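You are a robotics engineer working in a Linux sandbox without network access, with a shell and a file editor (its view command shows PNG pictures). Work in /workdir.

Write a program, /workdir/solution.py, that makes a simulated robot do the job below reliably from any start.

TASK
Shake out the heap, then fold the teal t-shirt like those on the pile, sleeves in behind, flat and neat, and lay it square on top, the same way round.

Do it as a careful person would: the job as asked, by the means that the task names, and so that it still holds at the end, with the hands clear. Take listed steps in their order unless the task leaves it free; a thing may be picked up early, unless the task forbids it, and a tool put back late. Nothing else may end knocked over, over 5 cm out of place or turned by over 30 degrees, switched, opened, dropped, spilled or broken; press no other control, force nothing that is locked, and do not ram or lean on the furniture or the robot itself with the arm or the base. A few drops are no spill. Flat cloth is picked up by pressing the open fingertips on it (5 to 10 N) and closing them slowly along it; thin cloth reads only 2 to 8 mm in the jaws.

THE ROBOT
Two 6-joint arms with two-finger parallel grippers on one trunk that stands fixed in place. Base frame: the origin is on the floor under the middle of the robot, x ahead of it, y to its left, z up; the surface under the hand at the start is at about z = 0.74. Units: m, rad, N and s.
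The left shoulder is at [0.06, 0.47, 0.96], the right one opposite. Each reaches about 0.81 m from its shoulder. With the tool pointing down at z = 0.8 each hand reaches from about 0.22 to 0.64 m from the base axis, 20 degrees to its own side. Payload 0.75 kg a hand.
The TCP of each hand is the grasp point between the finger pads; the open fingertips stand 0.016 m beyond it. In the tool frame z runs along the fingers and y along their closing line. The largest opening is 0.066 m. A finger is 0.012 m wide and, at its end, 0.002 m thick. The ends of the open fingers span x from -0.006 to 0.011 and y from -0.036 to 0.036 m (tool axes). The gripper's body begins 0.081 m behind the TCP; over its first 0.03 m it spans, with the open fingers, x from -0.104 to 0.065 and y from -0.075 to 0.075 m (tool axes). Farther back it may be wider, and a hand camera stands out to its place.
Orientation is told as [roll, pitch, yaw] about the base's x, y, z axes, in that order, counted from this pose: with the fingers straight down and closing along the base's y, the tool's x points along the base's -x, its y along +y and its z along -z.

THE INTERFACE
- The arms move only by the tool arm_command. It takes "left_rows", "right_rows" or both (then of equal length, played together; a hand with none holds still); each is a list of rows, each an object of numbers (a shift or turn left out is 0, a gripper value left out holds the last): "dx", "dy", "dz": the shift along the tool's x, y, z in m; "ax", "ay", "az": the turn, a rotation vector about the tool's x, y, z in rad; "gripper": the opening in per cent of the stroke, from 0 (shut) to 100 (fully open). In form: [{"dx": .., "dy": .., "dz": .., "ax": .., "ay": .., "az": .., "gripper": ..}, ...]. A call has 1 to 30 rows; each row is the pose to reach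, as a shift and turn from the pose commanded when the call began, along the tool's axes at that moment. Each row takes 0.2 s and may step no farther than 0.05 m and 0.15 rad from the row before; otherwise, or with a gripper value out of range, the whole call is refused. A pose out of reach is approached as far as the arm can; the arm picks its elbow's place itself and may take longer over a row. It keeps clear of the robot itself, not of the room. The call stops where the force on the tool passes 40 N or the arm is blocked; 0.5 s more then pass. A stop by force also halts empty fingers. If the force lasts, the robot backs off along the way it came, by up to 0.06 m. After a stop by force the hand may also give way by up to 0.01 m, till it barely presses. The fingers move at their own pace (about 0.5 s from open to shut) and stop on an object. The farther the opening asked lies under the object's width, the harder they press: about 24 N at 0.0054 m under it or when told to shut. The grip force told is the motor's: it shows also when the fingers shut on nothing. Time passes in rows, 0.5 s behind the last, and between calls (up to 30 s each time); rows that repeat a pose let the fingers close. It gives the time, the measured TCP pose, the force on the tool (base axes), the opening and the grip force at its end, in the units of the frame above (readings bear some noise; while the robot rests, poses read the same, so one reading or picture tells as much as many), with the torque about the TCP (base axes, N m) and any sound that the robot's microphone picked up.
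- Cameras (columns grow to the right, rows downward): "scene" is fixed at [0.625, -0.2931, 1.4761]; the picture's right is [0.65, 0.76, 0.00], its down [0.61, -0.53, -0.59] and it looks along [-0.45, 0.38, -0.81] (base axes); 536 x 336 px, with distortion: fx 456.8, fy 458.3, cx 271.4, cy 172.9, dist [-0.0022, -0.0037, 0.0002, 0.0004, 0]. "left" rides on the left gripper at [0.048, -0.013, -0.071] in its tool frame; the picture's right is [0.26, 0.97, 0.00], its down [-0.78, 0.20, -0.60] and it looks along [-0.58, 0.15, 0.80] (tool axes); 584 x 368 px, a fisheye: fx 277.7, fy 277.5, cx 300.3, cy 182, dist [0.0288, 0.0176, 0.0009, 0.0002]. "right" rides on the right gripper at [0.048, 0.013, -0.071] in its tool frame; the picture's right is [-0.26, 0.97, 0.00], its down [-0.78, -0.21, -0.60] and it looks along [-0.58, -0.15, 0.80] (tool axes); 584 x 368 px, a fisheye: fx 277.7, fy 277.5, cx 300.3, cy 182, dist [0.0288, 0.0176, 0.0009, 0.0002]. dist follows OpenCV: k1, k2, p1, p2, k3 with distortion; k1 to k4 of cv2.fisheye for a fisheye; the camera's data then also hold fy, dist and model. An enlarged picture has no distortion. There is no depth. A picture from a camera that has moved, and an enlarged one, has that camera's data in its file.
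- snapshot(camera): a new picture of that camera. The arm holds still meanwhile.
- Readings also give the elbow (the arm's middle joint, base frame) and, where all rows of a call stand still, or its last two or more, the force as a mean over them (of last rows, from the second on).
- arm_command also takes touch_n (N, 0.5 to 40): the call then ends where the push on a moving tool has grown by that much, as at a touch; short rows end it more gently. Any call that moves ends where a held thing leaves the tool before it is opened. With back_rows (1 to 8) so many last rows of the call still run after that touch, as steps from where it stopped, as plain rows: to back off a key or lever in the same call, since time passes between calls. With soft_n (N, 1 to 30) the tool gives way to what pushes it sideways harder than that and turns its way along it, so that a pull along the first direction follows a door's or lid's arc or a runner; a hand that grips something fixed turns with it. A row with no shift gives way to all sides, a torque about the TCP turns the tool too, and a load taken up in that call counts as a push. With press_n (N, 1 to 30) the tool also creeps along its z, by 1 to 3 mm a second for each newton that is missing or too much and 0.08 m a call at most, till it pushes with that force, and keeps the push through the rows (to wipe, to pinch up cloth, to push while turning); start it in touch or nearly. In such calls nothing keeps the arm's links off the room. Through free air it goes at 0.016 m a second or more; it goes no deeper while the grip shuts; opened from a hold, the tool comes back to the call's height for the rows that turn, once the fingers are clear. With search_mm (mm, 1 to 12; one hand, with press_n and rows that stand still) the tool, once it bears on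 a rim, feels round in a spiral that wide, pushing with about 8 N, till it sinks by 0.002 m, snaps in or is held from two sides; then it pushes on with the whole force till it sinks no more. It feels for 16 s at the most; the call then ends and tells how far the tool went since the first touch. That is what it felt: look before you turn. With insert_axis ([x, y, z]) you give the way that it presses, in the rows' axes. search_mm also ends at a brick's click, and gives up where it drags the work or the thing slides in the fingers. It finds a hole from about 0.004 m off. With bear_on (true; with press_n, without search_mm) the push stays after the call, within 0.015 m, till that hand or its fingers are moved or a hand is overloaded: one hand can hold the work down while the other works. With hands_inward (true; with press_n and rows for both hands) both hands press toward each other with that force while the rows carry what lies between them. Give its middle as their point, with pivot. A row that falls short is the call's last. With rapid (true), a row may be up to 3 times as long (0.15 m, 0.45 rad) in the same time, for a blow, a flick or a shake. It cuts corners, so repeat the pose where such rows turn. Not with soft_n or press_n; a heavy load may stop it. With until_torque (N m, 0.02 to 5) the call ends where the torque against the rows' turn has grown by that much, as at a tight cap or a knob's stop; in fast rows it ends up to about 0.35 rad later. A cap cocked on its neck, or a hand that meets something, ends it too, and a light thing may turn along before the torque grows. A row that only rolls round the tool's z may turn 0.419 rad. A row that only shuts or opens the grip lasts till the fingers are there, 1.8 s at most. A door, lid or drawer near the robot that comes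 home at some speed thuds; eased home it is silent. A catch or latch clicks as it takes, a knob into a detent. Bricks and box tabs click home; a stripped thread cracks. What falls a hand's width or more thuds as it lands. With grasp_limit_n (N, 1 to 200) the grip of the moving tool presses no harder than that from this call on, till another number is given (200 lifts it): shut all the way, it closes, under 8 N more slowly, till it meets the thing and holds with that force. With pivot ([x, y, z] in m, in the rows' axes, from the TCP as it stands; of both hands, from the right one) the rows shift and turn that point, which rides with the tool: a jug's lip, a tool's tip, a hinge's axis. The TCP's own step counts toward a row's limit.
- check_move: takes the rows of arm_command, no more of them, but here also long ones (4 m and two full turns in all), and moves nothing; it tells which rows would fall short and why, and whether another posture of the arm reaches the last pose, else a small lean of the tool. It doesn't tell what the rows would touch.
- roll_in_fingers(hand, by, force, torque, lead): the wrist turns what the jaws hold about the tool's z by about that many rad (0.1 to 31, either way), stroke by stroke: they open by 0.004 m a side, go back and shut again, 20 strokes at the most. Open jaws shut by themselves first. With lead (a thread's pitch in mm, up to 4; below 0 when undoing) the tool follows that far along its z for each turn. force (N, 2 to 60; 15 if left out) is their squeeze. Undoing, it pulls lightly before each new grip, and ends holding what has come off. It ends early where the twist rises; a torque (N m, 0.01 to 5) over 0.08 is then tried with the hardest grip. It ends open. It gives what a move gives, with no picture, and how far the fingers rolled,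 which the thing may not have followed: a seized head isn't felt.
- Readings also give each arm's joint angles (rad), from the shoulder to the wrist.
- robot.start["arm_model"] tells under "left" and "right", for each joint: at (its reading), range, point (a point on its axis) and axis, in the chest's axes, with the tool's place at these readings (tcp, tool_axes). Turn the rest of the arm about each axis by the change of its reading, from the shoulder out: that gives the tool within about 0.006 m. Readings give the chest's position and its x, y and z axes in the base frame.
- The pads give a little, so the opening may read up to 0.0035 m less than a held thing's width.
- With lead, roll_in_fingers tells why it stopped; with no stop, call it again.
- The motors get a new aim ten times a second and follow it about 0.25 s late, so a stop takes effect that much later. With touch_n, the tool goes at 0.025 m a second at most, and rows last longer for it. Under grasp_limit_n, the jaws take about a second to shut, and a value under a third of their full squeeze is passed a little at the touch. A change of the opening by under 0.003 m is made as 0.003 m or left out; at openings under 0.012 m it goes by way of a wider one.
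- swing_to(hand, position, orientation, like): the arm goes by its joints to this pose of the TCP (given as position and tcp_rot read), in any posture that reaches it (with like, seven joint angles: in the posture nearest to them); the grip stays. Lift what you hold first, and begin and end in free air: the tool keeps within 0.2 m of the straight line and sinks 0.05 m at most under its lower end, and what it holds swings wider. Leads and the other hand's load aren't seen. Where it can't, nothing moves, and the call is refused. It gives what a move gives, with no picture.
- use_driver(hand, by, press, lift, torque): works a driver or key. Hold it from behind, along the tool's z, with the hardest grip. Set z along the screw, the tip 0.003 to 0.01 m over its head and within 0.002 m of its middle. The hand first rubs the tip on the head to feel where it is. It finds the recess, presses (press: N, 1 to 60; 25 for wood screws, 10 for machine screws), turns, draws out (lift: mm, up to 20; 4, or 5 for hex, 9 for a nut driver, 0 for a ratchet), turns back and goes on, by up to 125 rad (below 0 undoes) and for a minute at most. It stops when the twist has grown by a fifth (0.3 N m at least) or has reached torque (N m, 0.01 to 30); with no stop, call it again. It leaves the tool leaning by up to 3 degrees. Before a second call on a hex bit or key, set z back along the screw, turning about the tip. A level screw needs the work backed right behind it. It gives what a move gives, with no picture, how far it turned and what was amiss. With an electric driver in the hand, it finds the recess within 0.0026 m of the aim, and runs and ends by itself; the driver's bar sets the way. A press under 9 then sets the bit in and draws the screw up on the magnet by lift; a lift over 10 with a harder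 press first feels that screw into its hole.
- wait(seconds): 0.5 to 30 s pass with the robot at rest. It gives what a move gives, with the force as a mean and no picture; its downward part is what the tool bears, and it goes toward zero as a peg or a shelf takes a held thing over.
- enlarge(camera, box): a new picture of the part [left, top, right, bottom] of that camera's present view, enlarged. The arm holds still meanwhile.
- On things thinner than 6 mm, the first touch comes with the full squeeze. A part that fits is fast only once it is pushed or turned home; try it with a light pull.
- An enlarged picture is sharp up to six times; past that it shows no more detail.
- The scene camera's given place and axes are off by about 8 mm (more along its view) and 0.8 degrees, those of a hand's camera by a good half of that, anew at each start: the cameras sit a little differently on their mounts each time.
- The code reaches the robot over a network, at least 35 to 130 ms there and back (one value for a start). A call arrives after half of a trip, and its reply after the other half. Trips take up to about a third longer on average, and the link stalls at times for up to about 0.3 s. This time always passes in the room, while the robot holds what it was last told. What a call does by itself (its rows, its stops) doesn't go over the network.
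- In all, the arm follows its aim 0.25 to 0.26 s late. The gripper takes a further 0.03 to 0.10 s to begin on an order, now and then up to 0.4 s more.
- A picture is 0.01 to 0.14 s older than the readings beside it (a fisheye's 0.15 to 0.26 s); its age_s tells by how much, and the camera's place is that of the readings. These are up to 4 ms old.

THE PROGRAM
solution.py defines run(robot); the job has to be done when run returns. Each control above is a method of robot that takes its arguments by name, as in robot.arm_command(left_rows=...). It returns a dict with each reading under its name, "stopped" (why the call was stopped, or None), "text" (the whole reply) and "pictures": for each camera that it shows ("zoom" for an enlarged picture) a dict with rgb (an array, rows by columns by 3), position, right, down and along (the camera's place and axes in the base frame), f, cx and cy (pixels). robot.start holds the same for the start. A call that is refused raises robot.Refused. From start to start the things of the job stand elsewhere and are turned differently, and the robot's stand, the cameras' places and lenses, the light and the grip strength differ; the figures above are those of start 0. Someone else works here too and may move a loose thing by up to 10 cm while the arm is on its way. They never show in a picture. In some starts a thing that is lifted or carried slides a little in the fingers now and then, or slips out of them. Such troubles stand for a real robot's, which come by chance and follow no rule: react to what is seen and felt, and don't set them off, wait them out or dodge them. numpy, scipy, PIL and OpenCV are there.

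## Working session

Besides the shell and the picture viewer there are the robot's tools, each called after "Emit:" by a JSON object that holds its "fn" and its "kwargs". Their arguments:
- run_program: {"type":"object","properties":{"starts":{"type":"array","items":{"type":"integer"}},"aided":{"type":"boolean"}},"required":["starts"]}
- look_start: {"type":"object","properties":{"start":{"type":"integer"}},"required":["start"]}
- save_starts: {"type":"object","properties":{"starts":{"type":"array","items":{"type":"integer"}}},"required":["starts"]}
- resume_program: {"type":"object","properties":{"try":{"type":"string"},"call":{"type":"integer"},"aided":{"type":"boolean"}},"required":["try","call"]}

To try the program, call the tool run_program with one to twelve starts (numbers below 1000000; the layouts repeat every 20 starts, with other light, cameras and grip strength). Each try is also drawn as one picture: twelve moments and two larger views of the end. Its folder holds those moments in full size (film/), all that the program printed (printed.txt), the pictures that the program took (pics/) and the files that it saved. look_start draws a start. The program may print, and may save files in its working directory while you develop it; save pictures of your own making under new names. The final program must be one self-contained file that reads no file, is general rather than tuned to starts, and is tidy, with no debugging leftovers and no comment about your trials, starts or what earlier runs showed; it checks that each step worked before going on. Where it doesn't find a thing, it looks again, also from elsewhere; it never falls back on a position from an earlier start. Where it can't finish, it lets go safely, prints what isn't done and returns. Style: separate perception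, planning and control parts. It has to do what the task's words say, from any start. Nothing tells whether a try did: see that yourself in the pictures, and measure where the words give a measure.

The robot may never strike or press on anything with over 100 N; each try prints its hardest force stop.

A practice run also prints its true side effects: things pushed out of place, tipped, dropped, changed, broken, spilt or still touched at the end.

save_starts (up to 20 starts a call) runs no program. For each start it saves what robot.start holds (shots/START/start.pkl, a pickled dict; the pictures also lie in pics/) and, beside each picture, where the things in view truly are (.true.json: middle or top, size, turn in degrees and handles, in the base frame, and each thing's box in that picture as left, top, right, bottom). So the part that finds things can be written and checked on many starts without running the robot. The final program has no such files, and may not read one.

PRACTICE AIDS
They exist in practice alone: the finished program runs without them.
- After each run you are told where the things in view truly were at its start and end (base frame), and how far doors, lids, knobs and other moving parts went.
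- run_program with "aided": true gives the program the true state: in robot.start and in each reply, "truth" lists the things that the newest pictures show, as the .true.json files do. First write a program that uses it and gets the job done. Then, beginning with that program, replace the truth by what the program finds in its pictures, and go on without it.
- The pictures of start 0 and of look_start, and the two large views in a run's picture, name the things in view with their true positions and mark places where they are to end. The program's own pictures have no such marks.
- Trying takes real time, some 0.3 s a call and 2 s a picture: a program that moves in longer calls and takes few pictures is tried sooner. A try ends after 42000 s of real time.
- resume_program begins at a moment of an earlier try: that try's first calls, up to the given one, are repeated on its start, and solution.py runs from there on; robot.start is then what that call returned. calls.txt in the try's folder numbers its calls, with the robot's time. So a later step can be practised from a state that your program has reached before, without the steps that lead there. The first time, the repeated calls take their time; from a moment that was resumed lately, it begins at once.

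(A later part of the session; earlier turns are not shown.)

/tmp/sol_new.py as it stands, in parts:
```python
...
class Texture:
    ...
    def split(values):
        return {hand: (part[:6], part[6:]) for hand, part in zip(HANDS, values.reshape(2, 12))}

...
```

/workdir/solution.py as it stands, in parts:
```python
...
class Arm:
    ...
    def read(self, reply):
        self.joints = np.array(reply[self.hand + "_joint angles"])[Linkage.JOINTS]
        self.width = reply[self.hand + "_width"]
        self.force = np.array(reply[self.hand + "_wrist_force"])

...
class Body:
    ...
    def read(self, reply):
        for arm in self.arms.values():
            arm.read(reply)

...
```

View /workdir/m1.png

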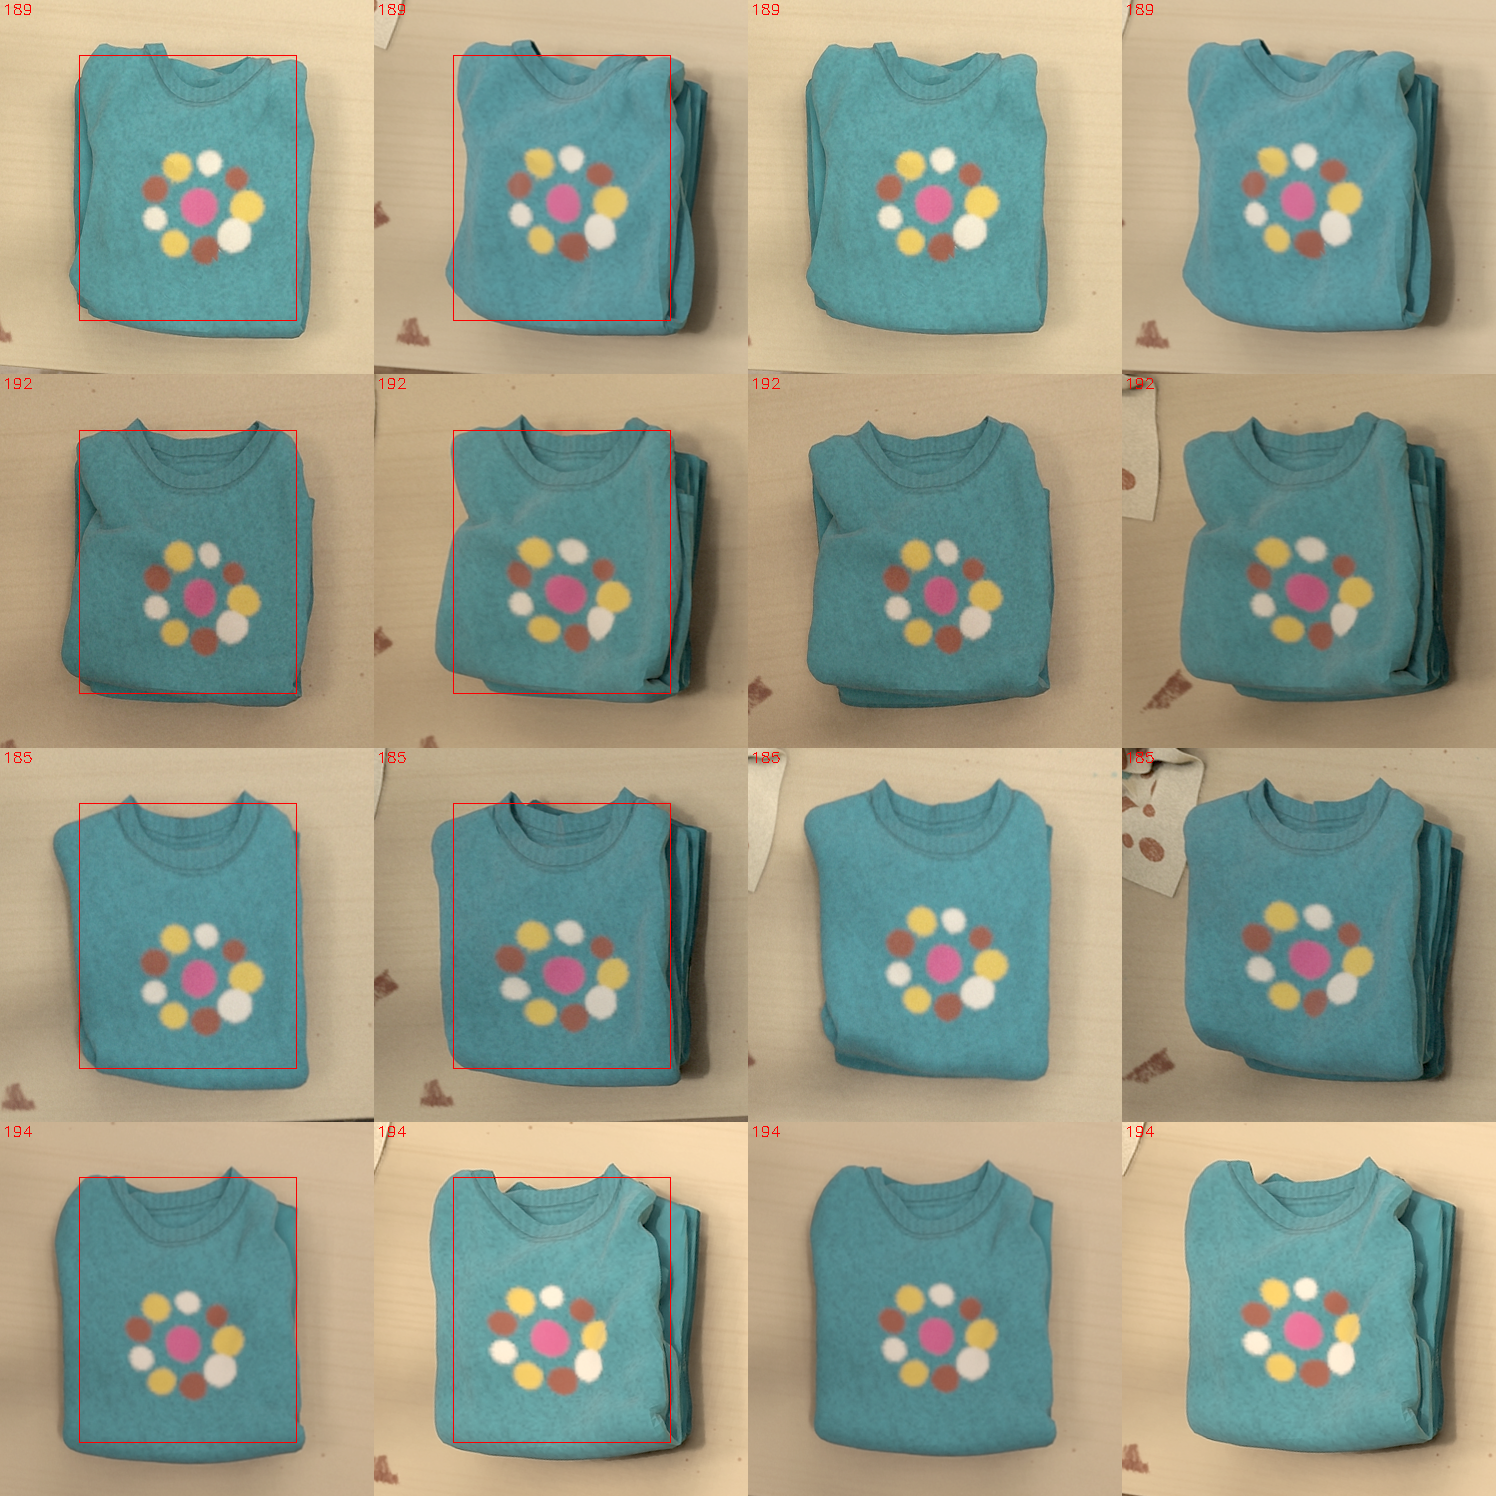

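View /workdir/runs/067_start189/film.png

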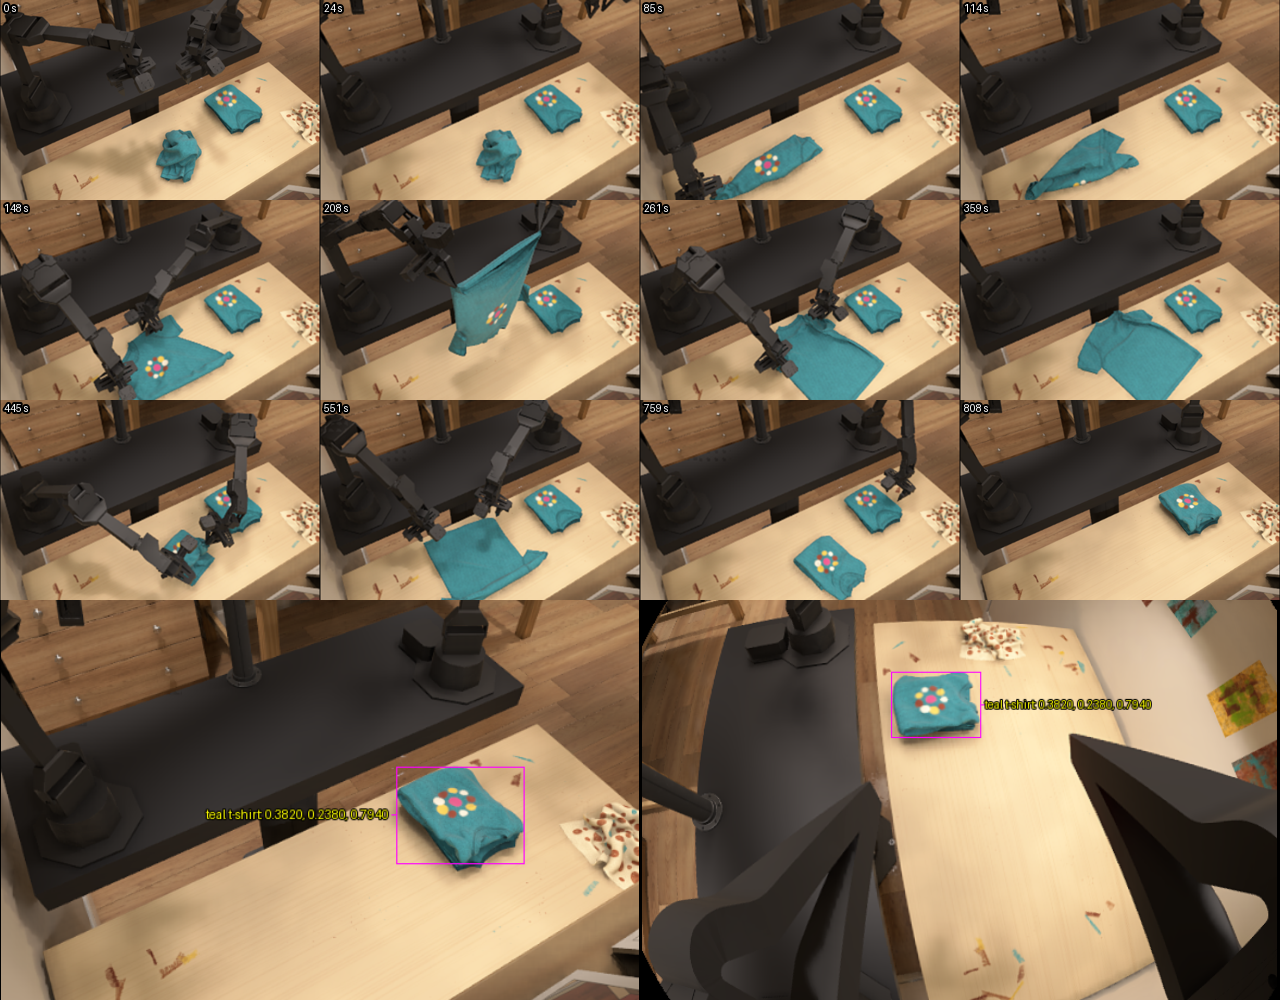

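```bash
cd /workdir && head -5 runs/067_start181/calls.txt | cut -c1-300; for n in 181 182 185 186 187 189 190 192 194 197 198 199; do echo == $n; cut -d' ' -f3- runs/067_start$n/calls.txt | sed 's/[0-9.]\+//g' | sort | uniq -c | sort -rn | cut -c1-200 | head -8; done
```

```text
1 1.6 s arm_command
2 4.0 s arm_command
3 4.2 s snapshot
4 6.4 s arm_command
5 6.5 s snapshot
== 181
    295 s arm_command
     70 s snapshot
     52 s enlarge
== 182
    295 s arm_command
     68 s snapshot
     50 s enlarge
== 185
    276 s arm_command
     72 s snapshot
     54 s enlarge
== 186
    181 s arm_command
     52 s snapshot
     34 s enlarge
== 187
    207 s arm_command
     54 s snapshot
     36 s enlarge
== 189
    392 s arm_command
     94 s snapshot
     76 s enlarge
== 190
    606 s arm_command
    138 s snapshot
    116 s enlarge
== 192
    213 s arm_command
     58 s snapshot
     40 s enlarge
== 194
    754 s arm_command
    162 s snapshot
    140 s enlarge
== 197
    254 s arm_command
     62 s snapshot
     44 s enlarge
== 198
    271 s arm_command
     68 s snapshot
     50 s enlarge
== 199
    387 s arm_command
     90 s snapshot
     72 s enlarge
```

```bash
cd /workdir && cat src/40_control.py; cat dev/rp_carry.py
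```

```text
# ======================================================================================
# Control
# ======================================================================================

FRICTION_LAG = np.array([0.0034, 0.0107, 0.0075, 0.002, 0.001, 0.006])
SHOULDER_END = 1.218  # the upper arm sinks no farther
STROKE = 0.066


class Arm:
    """What is known of one arm: its calibration, its readings and its last command."""

    def __init__(self, hand):
        self.hand = hand
        self.linkage = LINKAGE[hand]
        self.offsets = np.zeros(6)  # true joint angles less the readings
        self.mount = np.zeros(6)  # turn and shift of the camera on its mount
        self.lag = np.zeros(6)  # how far the joints trail their aim
        self.joints = self.width = self.force = None
        self.command = None  # the commanded pose, in the terms of the readings
        self.sure = False  # whether the command is known rather than guessed
        self.goal = None  # the true pose that the command stands for

    def read(self, reply):
        self.joints = np.array(reply[self.hand + "_joint angles"])[Linkage.JOINTS]
        self.width = reply[self.hand + "_width"]
        self.force = np.array(reply[self.hand + "_wrist_force"])

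    def pose(self):
        return self.linkage.forward(self.joints + self.offsets)

    def tip(self):
        return self.pose()[0]

    def is_astray(self):
        """Whether the open hand stands in free air, and yet off its goal."""
        tip = self.tip()
        return self.width > 0.02 and tip[2] > TABLE_Z + 0.06 and np.linalg.norm((tip - self.goal[0])[:2]) > 0.02

    def guess_command(self):
        self.command = self.linkage.forward(self.joints - self.linkage.sag(self.joints) + self.lag)
        self.goal = self.pose()

    def commands_for(self, poses):
        """Commands that take the true fingertips through the poses, allowing for sag and friction."""
        previous, commands = self.linkage.inverse(*self.goal), []
        for pose in poses:
            q = self.linkage.inverse(*pose)
            self.lag = np.clip(self.lag + q - previous, -FRICTION_LAG, FRICTION_LAG)
            previous = q
            aim = q - self.offsets - self.linkage.sag(q) + self.lag
            aim[1] = min(aim[1], SHOULDER_END)
            commands.append(self.linkage.forward(aim))
        return commands


def step_between(a, b):
    """Shift of the TCP and turn from the pose a to the pose b, along the axes of a."""
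    shift = b[0] - a[0] - TIP * (b[1][:, 2] - a[1][:, 2])
    return a[1].T @ shift, rot_vector(a[1].T @ b[1])


def row_between(a, b):
    return dict(zip(("dx", "dy", "dz", "ax", "ay", "az"), map(float, np.concatenate(step_between(a, b)))))


def pose_between(a, b, share):
    return a[0] + share * (b[0] - a[0]), a[1] @ rot_about(share * step_between(a, b)[1])


def sample_paths(arms, paths, speed, turn_rate):
    """Poses, one a row, that lead the fingertips of the hands through their waypoints in step.

    A waypoint is (fingertip position, tool axes); axes of None keep those before.
    """
    fine = {}
    for hand, waypoints in paths.items():
        tip, axes = arms[hand].goal
        fine[hand] = [(tip, axes)]
        for next_tip, next_axes in waypoints:
            next_axes = axes if next_axes is None else next_axes
            turn = rot_vector(axes.T @ next_axes)
            for share in np.linspace(0, 1, 13 if len(waypoints) < 6 else 5)[1:]:
                fine[hand].append(LINKAGE[hand].ease(tip + share * (next_tip - tip), axes @ rot_about(turn * share)))
            tip, axes = np.asarray(next_tip, float), next_axes
    cost = np.max([[max(np.linalg.norm(b[0] - a[0]) / speed,
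                        np.linalg.norm(rot_vector(a[1].T @ b[1])) / turn_rate)
                    for a, b in zip(poses, poses[1:])] for poses in fine.values()], axis=0)
    clock = np.append(0, np.cumsum(cost + 1e-9))
    count = max(1, int(np.ceil(clock[-1] / 0.2)))
    places = np.interp(np.arange(1, count + 1) / count * clock[-1], clock, np.arange(len(clock)))
    spans = np.minimum(places.astype(int), len(clock) - 2)
    return {hand: [pose_between(poses[i], poses[i + 1], place - i) for i, place in zip(spans, places)]
            for hand, poses in fine.items()}


class Body:
    """Moves the hands in true base coordinates."""

    def __init__(self, robot):
        self.robot = robot
        self.arms = {hand: Arm(hand) for hand in HANDS}
        self.read(robot.start)
        for arm in self.arms.values():
            arm.guess_command()

    def read(self, reply):
        for arm in self.arms.values():
            arm.read(reply)

    def send(self, rows, **options):
        """Plays rows; tells whether they were stopped, and whether one fell short."""
        try:
            reply = self.robot.arm_command(**{hand + "_rows": r for hand, r in rows.items()}, **options)
        except self.robot.Refused as refusal:
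            raise Trouble("a move was refused") from refusal
        self.read(reply)
        stopped, short = bool(reply["stopped"]), "as far as the arm can" in reply["text"]
        whole = not (stopped or short)
        for hand in HANDS if stopped else rows:
            arm = self.arms[hand]
            if not (whole and arm.sure) or (arm.is_astray() and "rapid" not in options):
                arm.guess_command()
                arm.sure = whole and arm.tip()[2] > TABLE_Z + 0.015
        return stopped, short

    def play(self, poses, opening=None, rapid=False):
        """Takes the hands through the poses, one a row, and passes over a few that are just out of reach."""
        for _ in range(4):
            if self.play_rows(poses, opening, rapid):
                return
            gaps = sum(np.linalg.norm([tip - self.arms[hand].tip() for tip, _ in path], axis=1)
                       for hand, path in poses.items())
            poses = {hand: path[np.argmin(gaps) + 1:] for hand, path in poses.items()}
            if gaps.min() > 0.05:
                break
        raise Trouble("an arm does not reach where it is to go")

    def play_rows(self, poses, opening, rapid):
        """Turns the poses into rows, splitting a step that is too long; tells whether all were reached."""
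        waiting = {hand: self.arms[hand].commands_for(path) for hand, path in poses.items()}
        longest = np.array([0.049, 0.147]) * (3 if rapid else 1)
        while any(waiting.values()):
            rows = {hand: [] for hand in poses}
            origins = {hand: self.arms[hand].command for hand in poses}
            for _ in range(30):
                if not any(waiting.values()):
                    break
                parts = int(np.ceil(1e-6 + max(
                    np.max(np.linalg.norm(step_between(self.arms[hand].command, queue[0]), axis=1) / longest)
                    for hand, queue in waiting.items())))
                for hand, queue in waiting.items():
                    arm = self.arms[hand]
                    arm.command = queue.pop(0) if parts == 1 else pose_between(arm.command, queue[0], 1 / parts)
                    rows[hand].append(row_between(origins[hand], arm.command))
            for hand in poses:
                self.arms[hand].goal = poses[hand][-1]
                if opening and hand in opening:
                    rows[hand][0]["gripper"] = 100 * opening[hand] / STROKE
            stopped, short = self.send(rows, **({"rapid": True} if rapid else {}))
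            if stopped:
                raise Trouble("an arm was stopped on its way")
            if short:
                return False
        return True

    def move(self, paths, speed=0.2, opening=None, rest=0):
        """Leads the fingertips through waypoints, both hands in step, and rests for some rows."""
        rapid = speed > 0.22
        poses = sample_paths(self.arms, paths, speed, 1.9 if rapid else 0.64)
        self.play({hand: path + [path[-1]] * rest for hand, path in poses.items()}, opening, rapid)

    def travel(self, goals, opening=None, rest=0):
        """Brisk move of empty hands, each by its joints to one pose, never lower than its ends."""
        paths = {}
        for hand, (tip, axes) in goals.items():
            linkage, start = LINKAGE[hand], self.arms[hand].goal
            ends = linkage.inverse(*start), linkage.inverse(*linkage.ease(tip, axes))
            paths[hand] = [linkage.forward(q) for q in np.linspace(*ends, 9)[1:]]
            for point, _ in paths[hand]:
                point[2] = max(point[2], min(tip[2], start[0][2]))
        self.move(paths, 0.5, opening, rest)

    def grip(self, hands, width, **options):
        self.send({hand: [{"gripper": 100 * width / STROKE}] for hand in hands}, **options)

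    def play_gripping(self, poses, widths):
        """Takes the hands through a few close poses, one a row, each with its own opening."""
        rows = {}
        for hand, path in poses.items():
            arm = self.arms[hand]
            path = [arm.linkage.ease(*pose) for pose in path]
            commands = arm.commands_for(path)
            rows[hand] = [dict(row_between(arm.command, command), gripper=100 * width / STROKE)
                          for command, width in zip(commands, widths)]
            arm.command, arm.goal = commands[-1], path[-1]
        self.send(rows)

    def bend_elbows(self):
        """Swings back an arm whose elbow has passed through the straight."""
        for hand, arm in self.arms.items():
            if arm.joints[2] < 0.35:
                tip, axes = parked(hand)
                with contextlib.suppress(self.robot.Refused):
                    self.read(self.robot.swing_to(
                        hand=hand, position=(tip + TIP * UP).tolist(), orientation=[0.0, 0.0, 0.0],
                        like=np.insert(arm.linkage.inverse(tip, axes), 2, 0.0).tolist()))
                arm.sure = False
                arm.guess_command()

    def picture(self, hand, box=None):
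        """A view from the hand's camera, of the part in the box if that can be enlarged."""
        arm, picture = self.arms[hand], None
        if box:
            with contextlib.suppress(self.robot.Refused):
                picture = self.robot.enlarge(camera=hand, box=box)["pictures"]["zoom"]
        view = View(hand, arm.joints, picture or self.robot.snapshot(camera=hand)["pictures"][hand])
        view.place(arm.offsets, arm.mount)
        return view
import sys; sys.path.insert(0,'/workdir/dev')
from replay import *
def ortho(view,frame,h,half=0.16,step=0.00107):
    n=int(2*half/step); a=half-step*np.arange(n); loc=np.stack(np.meshgrid(a,a,indexing='ij'),-1)
    P=np.dstack([frame.world(loc),np.full((n,n),S.TABLE_Z+h)])
    im=cv2.remap(view.rgb,view.project(P),None,cv2.INTER_CUBIC)[...,::-1]
    return (255*(im/255.)**0.7).astype(np.uint8).copy(),lambda xy:np.round((half-frame.local(xy))[...,::-1]/step).astype(np.int32)
def packet(L,out,h,way,pl=None):
    lo,hi=out.min(0)-0.025,out.max(0)+0.025
    z=zooms(L); c=S.find_cloth(z,S.Grid((lo[0],hi[0]),(lo[1],hi[1]),0.001),h,pl)
    return S.Packet(z,c,way,h)
def block(d): b=S.Block.__new__(S.Block); b.__dict__.update(d); return b
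mm=lambda x:np.round(np.array(x)*1000).astype(int)
def desc(p,pile): return f"{mm([p.length,p.width])} fill {p.fill:.3f} out {mm(p.sticks_out)} wid {mm(p.widest)} cre {p.creases*1e4:.1f} col {p.collar:.2f} {mm(p.collar_offset)} pr {mm(min(p.print_offset,1))} {p.print_share:.2f} op {mm(max(p.over_print,-1))} oh {mm(p.overhang(pile))}"
if __name__=='__main__':
  rows=[]
  for a in sys.argv[1:]:
    run,n,*nums=a.split(':'); d=f'/workdir/runs/{run}_start{n}'; looks,_=load(d); R=pickle.load(open(d+'/replay.pkl','rb'))
    for num in nums:
        k=[r['num'] for r in R].index(int(num)); pile=block(R[k-1]['pile']); h=pile.height+0.022
        pk=packet(looks[k-1],R[k-1]['outline'],0.02,np.array([1.,0]),pile); t=packet(looks[k],pile.corners(0.05),h,pile.axes[0])
        print(n,num,'pile',mm(pile.origin),round(np.degrees(pile.angle)),pile.height,desc(pk,pile),'\n    ',desc(t,pile),t.faults(pile,0.003,True))
        row=[ortho(z,pk,0.02)[0] for z in zooms(looks[k-1])]
        for z in zooms(looks[k]):
            im,px=ortho(z,pile,h-0.008); cv2.polylines(im,[px(pile.corners())],True,(0,0,255),1); row.append(im)
        cv2.putText(row[0],f'{n}:{num}',(2,14),0,0.5,(0,0,255)); rows.append(np.hstack(row))
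  cv2.imwrite('/workdir/m.png',np.vstack(rows))
```

```bash
cd /workdir && cat > dev/rp_seq.py <<'EOF'
import sys,glob,pickle,cv2,numpy as np
rows=[]
for a in sys.argv[1:]:
    run,n,*nums=a.split(':'); d=f'/workdir/runs/{run}_start{n}'
    for num in nums:
        f=glob.glob(f'{d}/pics/{int(num)+1:03d}_right.png')[0]
        im=cv2.resize(cv2.imread(f),None,fx=0.52,fy=0.52,interpolation=cv2.INTER_AREA); cv2.putText(im,f'{n}:{num}',(2,14),0,0.5,(0,0,255)); rows.append(im)
rows+=[rows[0]*0]*(-len(rows)%6)
cv2.imwrite('/workdir/m2.png',np.vstack([np.hstack(rows[i:i+6]) for i in range(0,len(rows),6)]))
EOF
python3 dev/rp_seq.py 067:181:124:144:162 067:182:96:117:138 067:197:86:107:127 067:194:686:704:723:738:752:767:792:807:823:841:855:870 067:194:615:624:637 067:190:595:603:617 067:199:297:302:314; python3 dev/rp_carry.py 067:190:570 067:194:604; ls runs/067_start181/pics | sed -n 50,90p | tr '\n' ' '; sed -n 125,150p runs/067_start181/calls.txt
```

```text
190 570 pile [369 197] 34 0.036000000000000004 [223 177] fill 0.939 out 4 wid 183 cre 0.2 col 0.71 10 pr 2 0.94 op 140 oh 328 
     [218 180] fill 0.937 out 3 wid 186 cre 0.2 col 0.77 35 pr 8 0.97 op 133 oh 15 ['its front is off the middle']
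194 604 pile [412 225] 8 0.036000000000000004 [221 174] fill 0.947 out 6 wid 181 cre 0.6 col 0.56 4 pr 3 0.99 op 130 oh 313 
     [232 178] fill 0.936 out 5 wid 186 cre 1.3 col 0.79 1 pr 0 0.95 op 136 oh 18 []
052_zoom.png 067_left.json 067_left.png 068_right.json 068_right.png 069_zoom.json 069_zoom.png 070_zoom.json 070_zoom.png 086_left.json 086_left.png 087_right.json 087_right.png 088_zoom.json 088_zoom.png 089_zoom.json 089_zoom.png 105_left.json 105_left.png 106_right.json 106_right.png 107_zoom.json 107_zoom.png 108_zoom.json 108_zoom.png 124_left.json 124_left.png 125_right.json 125_right.png 126_zoom.json 126_zoom.png 127_zoom.json 127_zoom.png 144_left.json 144_left.png 145_right.json 145_right.png 146_zoom.json 146_zoom.png 147_zoom.json 147_zoom.png 125 199.9 s arm_command
126 201.2 s arm_command
127 206.8 s arm_command
128 209.5 s arm_command
129 210.5 s arm_command
130 212.4 s arm_command
131 213.6 s arm_command
132 215.3 s arm_command
133 217.9 s arm_command
134 219.0 s arm_command
135 220.2 s arm_command
136 223.0 s arm_command
137 223.2 s snapshot
138 223.3 s snapshot
139 223.5 s enlarge
140 223.7 s enlarge
141 226.3 s arm_command
142 227.5 s arm_command
143 228.4 s arm_command
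144 229.4 s arm_command
145 231.9 s arm_command
146 234.6 s arm_command
147 238.3 s arm_command
148 239.1 s arm_command
149 240.5 s arm_command
150 241.8 s arm_command
```

View /workdir/m2.png

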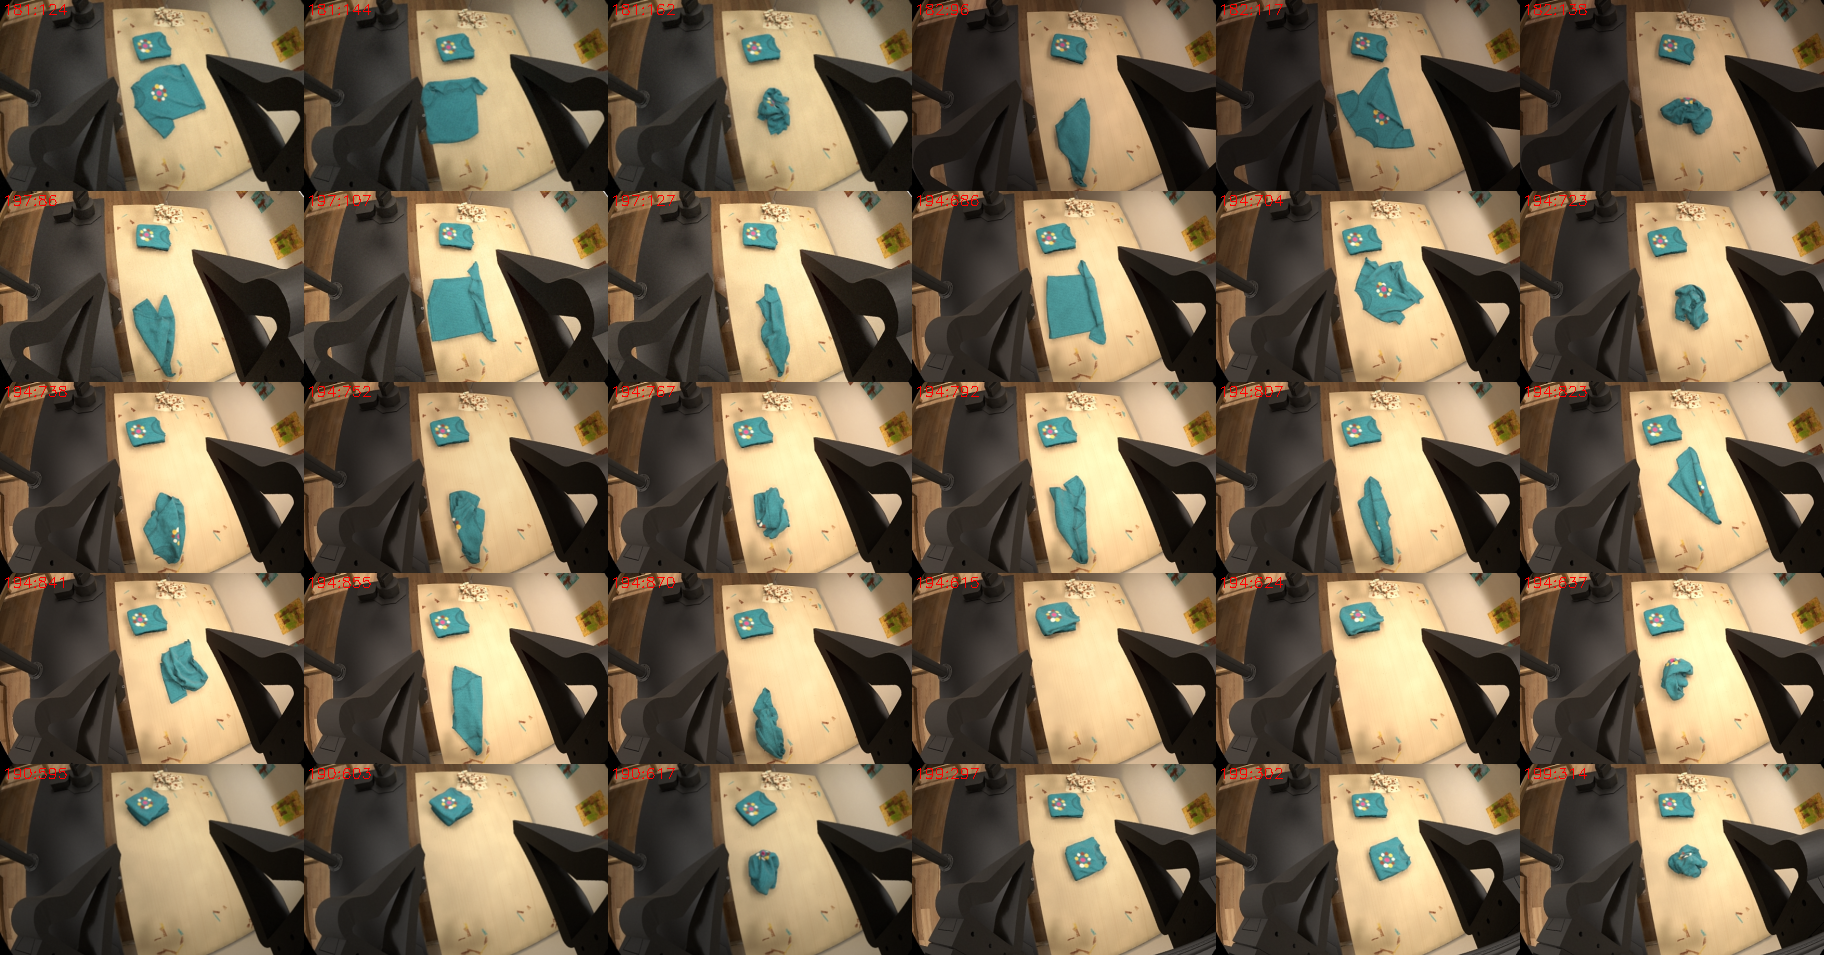

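View /workdir/m.png

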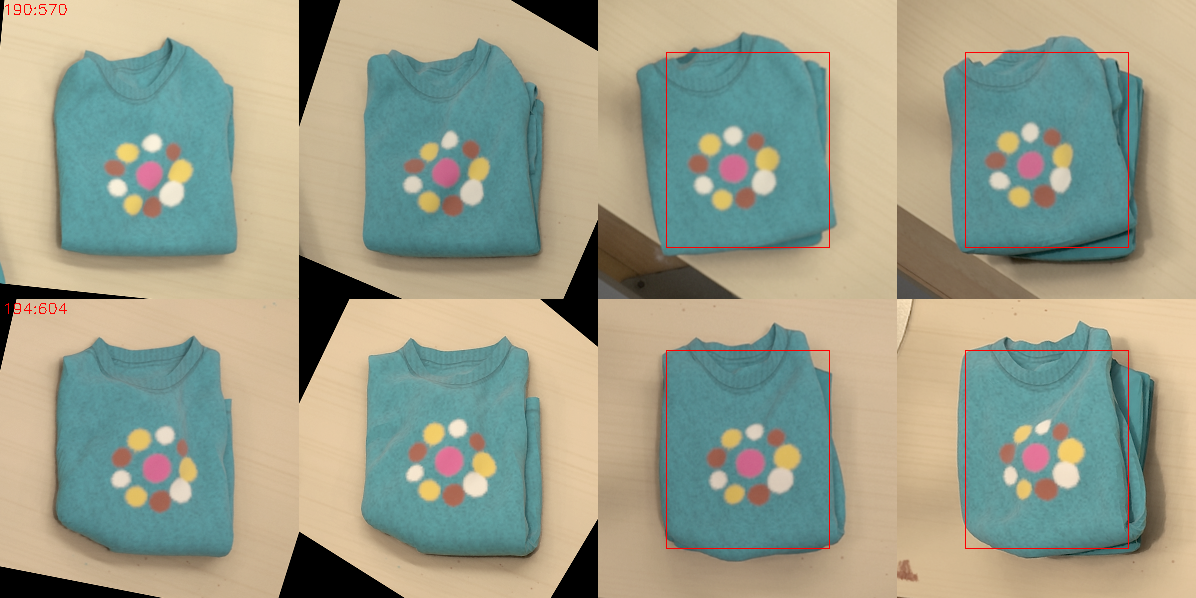

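```bash
cd /workdir && cat src/10_kin.py src/15_vision.py; grep -n -i -E "open\(|pickle|imwrite|truth|debug|trial|start [0-9]|TODO|print\(" solution.py; python3 - <<'EOF'
import ast,re
s=open('/workdir/solution.py').read(); t=ast.parse(s)
names=[]
for n in ast.walk(t):
    if isinstance(n,(ast.FunctionDef,ast.ClassDef)): names.append(n.name)
    if isinstance(n,ast.Name) and isinstance(n.ctx,ast.Store) and n.id.isupper(): names.append(n.id)
    if isinstance(n,ast.Attribute) and isinstance(n.ctx,ast.Store): names.append(n.attr)
    if isinstance(n,(ast.Import,ast.ImportFrom)): names+=[a.asname or a.name for a in n.names]
print('unused:',[n for n in set(names) if len(re.findall(r'\b'+re.escape(n)+r'\b',s))<2])
EOF
```

```text
"""Shakes out the teal t-shirt, folds it like those on the pile and lays it on top of them.

The hands hang, stretch and shake the shirt till it lies face down, roll its sides and sleeves onto
its back, fold it in half and carry it over. A pile that both hands can't reach is slid nearer for
that, and then back. The hand cameras check each stage; a shirt that isn't neat is folded anew.
"""

import contextlib
import itertools

import cv2
import numpy as np
from scipy import ndimage
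from scipy.optimize import least_squares
from scipy.spatial.transform import Rotation

TABLE_Z = 0.74
HANDS = ("left", "right")


class Trouble(Exception):
    """A step did not work out."""


# ======================================================================================
# Geometry and kinematics
# ======================================================================================

TOOL_DOWN = np.diag([-1.0, 1.0, -1.0])
TIP = 0.016  # the fingertips stand this far beyond the TCP
UP = np.array([0.0, 0.0, 1.0])


def unit(v):
    v = np.asarray(v, float)
    return v / max(np.linalg.norm(v), 1e-12)


def heading(v):
    return float(np.arctan2(v[1], v[0]))


def direction(angle):
    return np.array([np.cos(angle), np.sin(angle)])


def normal(v):
    """The plane vector v turned a quarter turn to the left."""
    return np.array([-v[1], v[0]])


def wrap(angle, period=2 * np.pi):
    return (angle + period / 2) % period - period / 2


def above(xy, height):
    return np.array([xy[0], xy[1], TABLE_Z + height])


def rot_y(a):
    c, s = np.cos(a), np.sin(a)
    return np.array([[c, 0, s], [0, 1, 0], [-s, 0, c]])


def rot_z(a):
    c, s = np.cos(a), np.sin(a)
    return np.array([[c, -s, 0], [s, c, 0], [0, 0, 1]])


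def rot_about(vector):
    return cv2.Rodrigues(np.asarray(vector, float))[0]


def rot_vector(matrix):
    return Rotation.from_matrix(matrix).as_rotvec()


def tool_axes(yaw, lean=0.0):
    """Fingers down, leaning toward the heading yaw, closing level and across it."""
    return rot_z(yaw) @ rot_y(-lean) @ TOOL_DOWN


class Linkage:
    """Kinematics of one arm. A pose is the place of the fingertips and the tool axes."""

    UPPER, CRANK, FOREARM, HAND = 0.3, 0.06, 0.3, 0.1997 + TIP
    JOINTS = [0, 1, 3, 4, 5, 6]  # the readings that belong to real joints
    LOW = np.array([-2.9, -1.7, 0.5, -2.6, 0.12, -2.95])
    HIGH = np.array([2.9, 1.19, 3.0, 2.6, 2.08, 2.95])

    def __init__(self, hand):
        self.sense = -1.0 if hand == "left" else 1.0
        self.shoulder = np.array([0.06, -0.47 * self.sense, 0.96])

    def frames(self, q):
        """Elbow, wrist, fingertips and tool axes at the joint angles q."""
        upper = rot_z(self.sense * q[0]) @ rot_y(q[1])
        elbow = self.shoulder + upper @ [self.CRANK, 0, self.UPPER]
        fore = upper @ rot_y(q[2])
        wrist = elbow + fore[:, 2] * self.FOREARM
        axes = fore @ rot_z(self.sense * q[3]) @ rot_y(q[4]) @ rot_z(self.sense * q[5])
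        return elbow, wrist, wrist + axes[:, 2] * self.HAND, axes

    def forward(self, q):
        return self.frames(q)[2:]

    def inverse(self, position, axes):
        w = position - axes[:, 2] * self.HAND - self.shoulder
        upper, crank = np.hypot(self.UPPER, self.CRANK), np.arctan2(self.CRANK, self.UPPER)
        cosine = (w @ w - upper ** 2 - self.FOREARM ** 2) / (2 * upper * self.FOREARM)
        bend = np.arccos(np.clip(cosine, -1, 1))
        rise = np.arctan2(np.hypot(w[0], w[1]), w[2]) - np.arctan2(
            self.FOREARM * np.sin(bend), upper + self.FOREARM * np.cos(bend))
        yaw = heading(w)
        m = (rot_z(yaw) @ rot_y(rise + bend)).T @ axes
        return np.array([self.sense * yaw, rise - crank, bend + crank,
                         self.sense * np.arctan2(m[1, 2], m[0, 2]),
                         np.arccos(np.clip(m[2, 2], -1, 1)),
                         self.sense * np.arctan2(m[2, 1], -m[2, 0])])

    def reaches(self, position, axes):
        q = self.inverse(position, axes)
        return bool(np.all(q > self.LOW) and np.all(q < self.HIGH))

    def ease(self, position, axes):
        """The pose drawn in, and its tool leaned away from the shoulder, just as far as the arm needs."""
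        height, way = max(position[2] - TABLE_Z, 0.0), position[:2] - self.shoulder[:2]
        beyond = max(np.linalg.norm(way) - np.interp(height, [0.0, 0.065, 0.2], [0.727, 0.768, 0.785]), 0.0)
        position = position - np.append(beyond * unit(way), 0.0)
        tip, least_bend = above(position, height), np.interp(height, [0.1, 0.3], [0.62, 0.85])
        outward = unit(tip - self.shoulder)
        turn = unit(np.cross(axes[:, 2], outward)) * np.arccos(np.clip(axes[:, 2] @ outward, -1, 1))

        def strain(share):
            q = self.inverse(tip, rot_about(turn * share) @ axes)
            return max(least_bend - q[2], q[1] - self.HIGH[1] + 0.015, q[4] - self.HIGH[4])

        if strain(0.0) <= 0:
            return position, axes
        strains = {share: strain(share) for share in np.arange(0.0, 0.95, 0.06)}
        allowed = max(min(strains.values()) + 0.006, 0.0)
        low, high = 0.0, next(share for share, value in strains.items() if value <= allowed)
        for _ in range(8):
            middle = (low + high) / 2
            low, high = (middle, high) if strain(middle) > allowed else (low, middle)
        return position, rot_about(turn * high) @ axes

    def give(self, point):
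        """How far the fingertips at this point of the table yield to each newton from below."""
        return 0.0042 * float(np.sum((point - self.shoulder[:2]) ** 2))

    def sag(self, q):
        """How far the soft shoulder and elbow yield to the weight of the arm."""
        elbow, wrist, tip, _ = self.frames(q)
        outward = np.append(direction(self.sense * q[0]), 0)
        levers = np.array([(self.shoulder + elbow) / 2, (elbow + wrist) / 2,
                           wrist + 0.417 * (tip - wrist)]) @ outward
        weights = np.array([7.8, 5.9, 7.4])
        at_shoulder = weights @ (levers - self.shoulder @ outward)
        at_elbow = weights[1:] @ (levers[1:] - elbow @ outward)
        return np.array([0, 0.0034 * at_shoulder, 0.0022 * at_elbow, 0, 0, 0])


LINKAGE = {hand: Linkage(hand) for hand in HANDS}


# ======================================================================================
# Perception: cameras and their calibration
# ======================================================================================

class Grid:
    """A plan of the table as a picture: rows run toward the robot, columns to its right."""

    def __init__(self, x_range, y_range, step):
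        self.corner, self.step = np.array([x_range[1], y_range[1]]), step
        rows, columns = (np.arange(round((b - a) / step)) for a, b in (x_range, y_range))
        self.xy = (self.corner - step * np.stack(np.meshgrid(rows, columns, indexing="ij"), -1))
        self.shape = self.xy.shape[:2]

    def cells(self, xy):
        return (self.corner - np.asarray(xy)) / self.step

    def points(self, cells):
        return self.corner - np.asarray(cells) * self.step

    def sample(self, values, xy, order=1):
        cells = np.moveaxis(self.cells(xy), -1, 0)
        return ndimage.map_coordinates(values, cells, order=order, mode="nearest")

    def fill(self, polygon):
        mask = np.zeros(self.shape, np.uint8)
        cv2.fillPoly(mask, [np.round(self.cells(polygon)[:, ::-1] * 16).astype(np.int32)], 1, shift=4)
        return mask > 0

    def outline(self, mask):
        contours = cv2.findContours(mask.astype(np.uint8), cv2.RETR_EXTERNAL, cv2.CHAIN_APPROX_NONE)[0]
        return self.points(max(contours, key=cv2.contourArea)[:, 0, ::-1])

    def disc(self, radius):
        size = 2 * max(1, round(radius / self.step)) + 1
        return cv2.getStructuringElement(cv2.MORPH_ELLIPSE, (size, size))

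    def morph(self, mask, operation, radius):
        return cv2.morphologyEx(mask.astype(np.uint8), operation, self.disc(radius)) > 0

    def area(self, mask):
        return float(np.sum(mask)) * self.step ** 2


class View:
    """A picture of a hand camera with the place it was taken from."""

    def __init__(self, hand, joints, picture):
        self.hand, self.joints, self.rgb = hand, joints, np.array(picture["rgb"], np.uint8)
        self.focal = np.array([picture["f"], picture.get("fy", picture["f"])])
        self.centre = np.array([picture["cx"], picture["cy"]])
        self.fisheye = picture.get("model") == "fisheye"
        self.distortion = np.array(picture["dist"][:4]) if self.fisheye else None
        u, _, v = np.linalg.svd(np.stack([picture[k] for k in ("right", "down", "along")], 1))
        self.position, self.axes = np.array(picture["position"]), u @ v
        tip, tool = LINKAGE[hand].forward(joints)
        self.in_tool = tool.T @ (self.position - tip), tool.T @ self.axes
        self.clear = np.ones(self.rgb.shape[:2], np.uint8)  # 0 where the fingers hide the room

    def place(self, offsets, mount):
        tip, tool = LINKAGE[self.hand].forward(self.joints + offsets)
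        self.position = tip + tool @ (self.in_tool[0] + mount[3:])
        self.axes = tool @ rot_about(mount[:3]) @ self.in_tool[1]

    def spread(self, angle):
        return 1 + angle ** 2 * np.polyval(self.distortion[::-1], angle ** 2)

    def project(self, points):
        local = ((points - self.position) @ self.axes).astype(np.float32)
        off_axis = np.hypot(local[..., 0], local[..., 1]) + 1e-9
        angle = np.minimum(np.arctan2(off_axis, local[..., 2]), 1.45)
        radius = angle * self.spread(angle) if self.fisheye else np.tan(angle)
        return (local[..., :2] * (radius / off_axis)[..., None] * self.focal + self.centre).astype(np.float32)

    def rays(self, pixels):
        """Directions of the pixels in the camera's own axes."""
        flat = (np.asarray(pixels, float) - self.centre) / self.focal
        radius = np.linalg.norm(flat, axis=-1) + 1e-12
        angle = np.arctan(radius)
        for _ in range(8 if self.fisheye else 0):
            angle = radius / self.spread(angle)
        return np.concatenate([flat * (np.sin(angle) / radius)[..., None], np.cos(angle)[..., None]], -1)

    def box_around(self, points):
        """The part of the picture that shows the points: left, top, right, bottom."""
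        pixels, size = self.project(points), self.rgb.shape[1::-1]
        return [int(v) for corner in (pixels.min(0), pixels.max(0)) for v in np.clip(corner, 0, size)]

    def share_clear(self, other):
        """Takes over what the fingers hide from another picture taken at the same place."""
        pixels = np.dstack(np.meshgrid(*map(np.arange, self.rgb.shape[1::-1])))
        there = other.project(self.position + self.rays(pixels) @ self.axes.T)
        self.clear = cv2.remap(other.clear, there, None, cv2.INTER_NEAREST)
        self.clear[[0, 1, -2, -1]] = self.clear[:, [0, 1, -2, -1]] = 0

    def plan(self, grid, height):
        """The picture laid on a level above the table: its colours and detail (pixels a metre)."""
        points = np.dstack([grid.xy, np.full(grid.shape, TABLE_Z + height)])
        pixels = self.project(points)
        seen = cv2.remap(self.clear, pixels, None, cv2.INTER_NEAREST)
        sight = points - self.position
        detail = seen * self.focal[0] * -sight[..., 2] / np.sum(sight ** 2, -1)
        return cv2.remap(self.rgb, pixels, None, cv2.INTER_CUBIC), detail.astype(np.float32)


def clear_of_fingers(views):
    """The pixels that the open fingers leave free: those that are bright in many of the views."""
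    brightness = np.percentile([view.rgb.max(-1) for view in views], 70, axis=0)
    bright = (brightness > 0.5 * np.percentile(brightness, 85)).astype(np.uint8)
    bright = cv2.morphologyEx(bright, cv2.MORPH_OPEN, np.ones((5, 5), np.uint8))
    labels = ndimage.label(bright)[0]
    largest = labels == np.argmax(np.bincount(labels[labels > 0]))
    return cv2.erode(ndimage.binary_fill_holes(largest).astype(np.uint8), np.ones((7, 7), np.uint8),
                     borderValue=0)


class Texture:
    """The fine markings of the table and of what lies on it, as one view shows them from above."""

    GRID = Grid((0.2, 1.1), (-0.7, 0.7), 0.002)
    HALF = 10  # half the side of a patch, in cells

    def __init__(self, view):
        self.view = view
        colours, detail = view.plan(self.GRID, 0.0)
        seen = (detail > 150).astype(np.float32)
        shades = np.log(colours.astype(np.float32) + 12)
        mean = cv2.GaussianBlur(shades * seen[..., None], (0, 0), 6) / (
            cv2.GaussianBlur(seen, (0, 0), 6)[..., None] + 1e-3)
        self.relief = ((cv2.GaussianBlur(shades, (0, 0), 1.2) - mean) * seen[..., None]).astype(np.float16)
        side = 2 * self.HALF + 1
        self.inside = cv2.erode(seen.astype(np.uint8), np.ones((side, side), np.uint8), borderValue=0)
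        grey = self.relief.astype(np.float32).sum(-1)
        strengths = np.sort(cv2.cornerEigenValsAndVecs(grey, 9, 3)[..., :2], -1)
        distinct = (strengths[..., 0] > 0.12 * strengths[..., 1]) & (strengths[..., 0] > 1e-4)
        marks = cv2.goodFeaturesToTrack(grey, 70, 5e-4, 12, blockSize=9,
                                        mask=self.inside * distinct.astype(np.uint8))
        self.marks = [] if marks is None else marks[:, 0].astype(int)
        wood = is_wood(colours).astype(np.float32)
        self.on_wood = cv2.blur(wood, (side, side)) > 0.7

    def ray(self, cell):
        return self.view.rays(self.view.project(above(self.GRID.points(cell), 0.0)))

    def matches(self, other, reach):
        """For marks found again in the other view: both rays, and whether the mark is on the table."""
        half, found = self.HALF, []
        for x, y in self.marks:
            left, top = max(0, x - reach - half), max(0, y - reach - half)
            window = np.s_[top:y + reach + half + 1, left:x + reach + half + 1]
            inside = other.inside[window][half:-half, half:-half]
            if not inside.any():
                continue
            patch = self.relief[y - half:y + half + 1, x - half:x + half + 1]
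            score = inside * cv2.matchTemplate(other.relief[window].astype(np.float32),
                                               patch.astype(np.float32), cv2.TM_CCOEFF_NORMED)
            _, best, _, (i, j) = cv2.minMaxLoc(score)
            if best < 0.75 or min(i, j) < 1 or inside[j - 1:j + 2, i - 1:i + 2].sum() < 9:
                continue
            fine = [(c - a) / (2 * (2 * b - a - c) + 1e-6)
                    for a, b, c in (score[j - 1:j + 2, i], score[j, i - 1:i + 2])]
            score[max(0, j - 5):j + 6, max(0, i - 5):i + 6] = 0
            if score.max() < best - 0.1:
                cell = [top + half + j + fine[0], left + half + i + fine[1]]
                found.append([*self.ray([y, x]), *other.ray(cell), self.on_wood[y, x]])
        return found


def common_marks(views, reach):
    """Rows of two view numbers, the rays of one mark in both, and whether it is on the table."""
    textures = [Texture(view) for view in views]
    return np.array([[i, j, *match] for j, b in enumerate(textures) for i, a in enumerate(textures[:j])
                     for match in a.matches(b, reach)])


def calibrate(views):
    """Joint offsets and camera mount of each arm that make the views agree, and the share that do."""
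    spread = np.tile([0.012, 0.012, 0.012, 0.04, 0.025, 0.04] + [0.005] * 3 + [0.004] * 3, 2)

    def split(values):
        return {hand: (part[:6], part[6:]) for hand, part in zip(HANDS, values.reshape(2, 12))}

    def disagreement(values):
        errors = split(values)
        for view in views:
            view.place(*errors[view.hand])
        positions = np.array([view.position for view in views])
        axes = np.array([view.axes for view in views])
        spots, slopes, ranges = [], [], []
        for index, rays in ((pairs[:, 0], matches[:, :3]), (pairs[:, 1], matches[:, 3:6])):
            sight = np.einsum("nij,nj->ni", axes[index], rays)
            length = (TABLE_Z - positions[index, 2]) / sight[:, 2]
            spots.append(positions[index, :2] + sight[:, :2] * length[:, None])
            slopes.append(sight[:, :2] / sight[:, 2:])
            ranges.append(-length / sight[:, 2])
        gap = (spots[0] - spots[1]) * (2 * views[0].focal[0] / (ranges[0] + ranges[1]))[:, None]
        parallax = slopes[0] - slopes[1]
        parallax /= np.linalg.norm(parallax, axis=1, keepdims=True) + 1e-9
        return np.array([gap[:, 0] * parallax[:, 1] - gap[:, 1] * parallax[:, 0],
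                         np.sum(gap * parallax, 1) * matches[:, 6]])

    values = np.zeros(24)
    for reach, tolerances in ((45, (12, 6, 3, 2)), (14, (2, 1, 0.7))):
        found = common_marks(views, reach)
        if len(found) < 40:
            return split(values), 0.0
        pairs, matches = found[:, :2].astype(int), found[:, 2:]
        for tolerance in np.repeat(tolerances, 3):
            weights = 1 / np.sqrt(tolerance ** 2 + np.sum(disagreement(values) ** 2, 0))
            values = least_squares(lambda v: np.append(disagreement(v) * weights, v / spread),
                                   values, x_scale=spread, max_nfev=3).x
        agreeing = np.mean(np.hypot(*disagreement(values)) < 2)
    return split(values), float(agreeing)


def is_teal(rgb):
    red, green, blue = np.moveaxis(rgb.astype(np.float32), -1, 0)
    return np.minimum(green, 1.15 * blue) > 1.25 * red + 3


def is_wood(rgb):
    red, green, blue = np.moveaxis(rgb.astype(np.float32), -1, 0)
    return (red > 1.22 * blue) & (green > 0.68 * red) & (red > 0.92 * green) & (red > 50)
2096:        print(f"Not done: folding the shirt neatly onto the pile ({'; '.join(faults)}).")
2098:        print("The shirt lies folded on the pile.")
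unused: []
```

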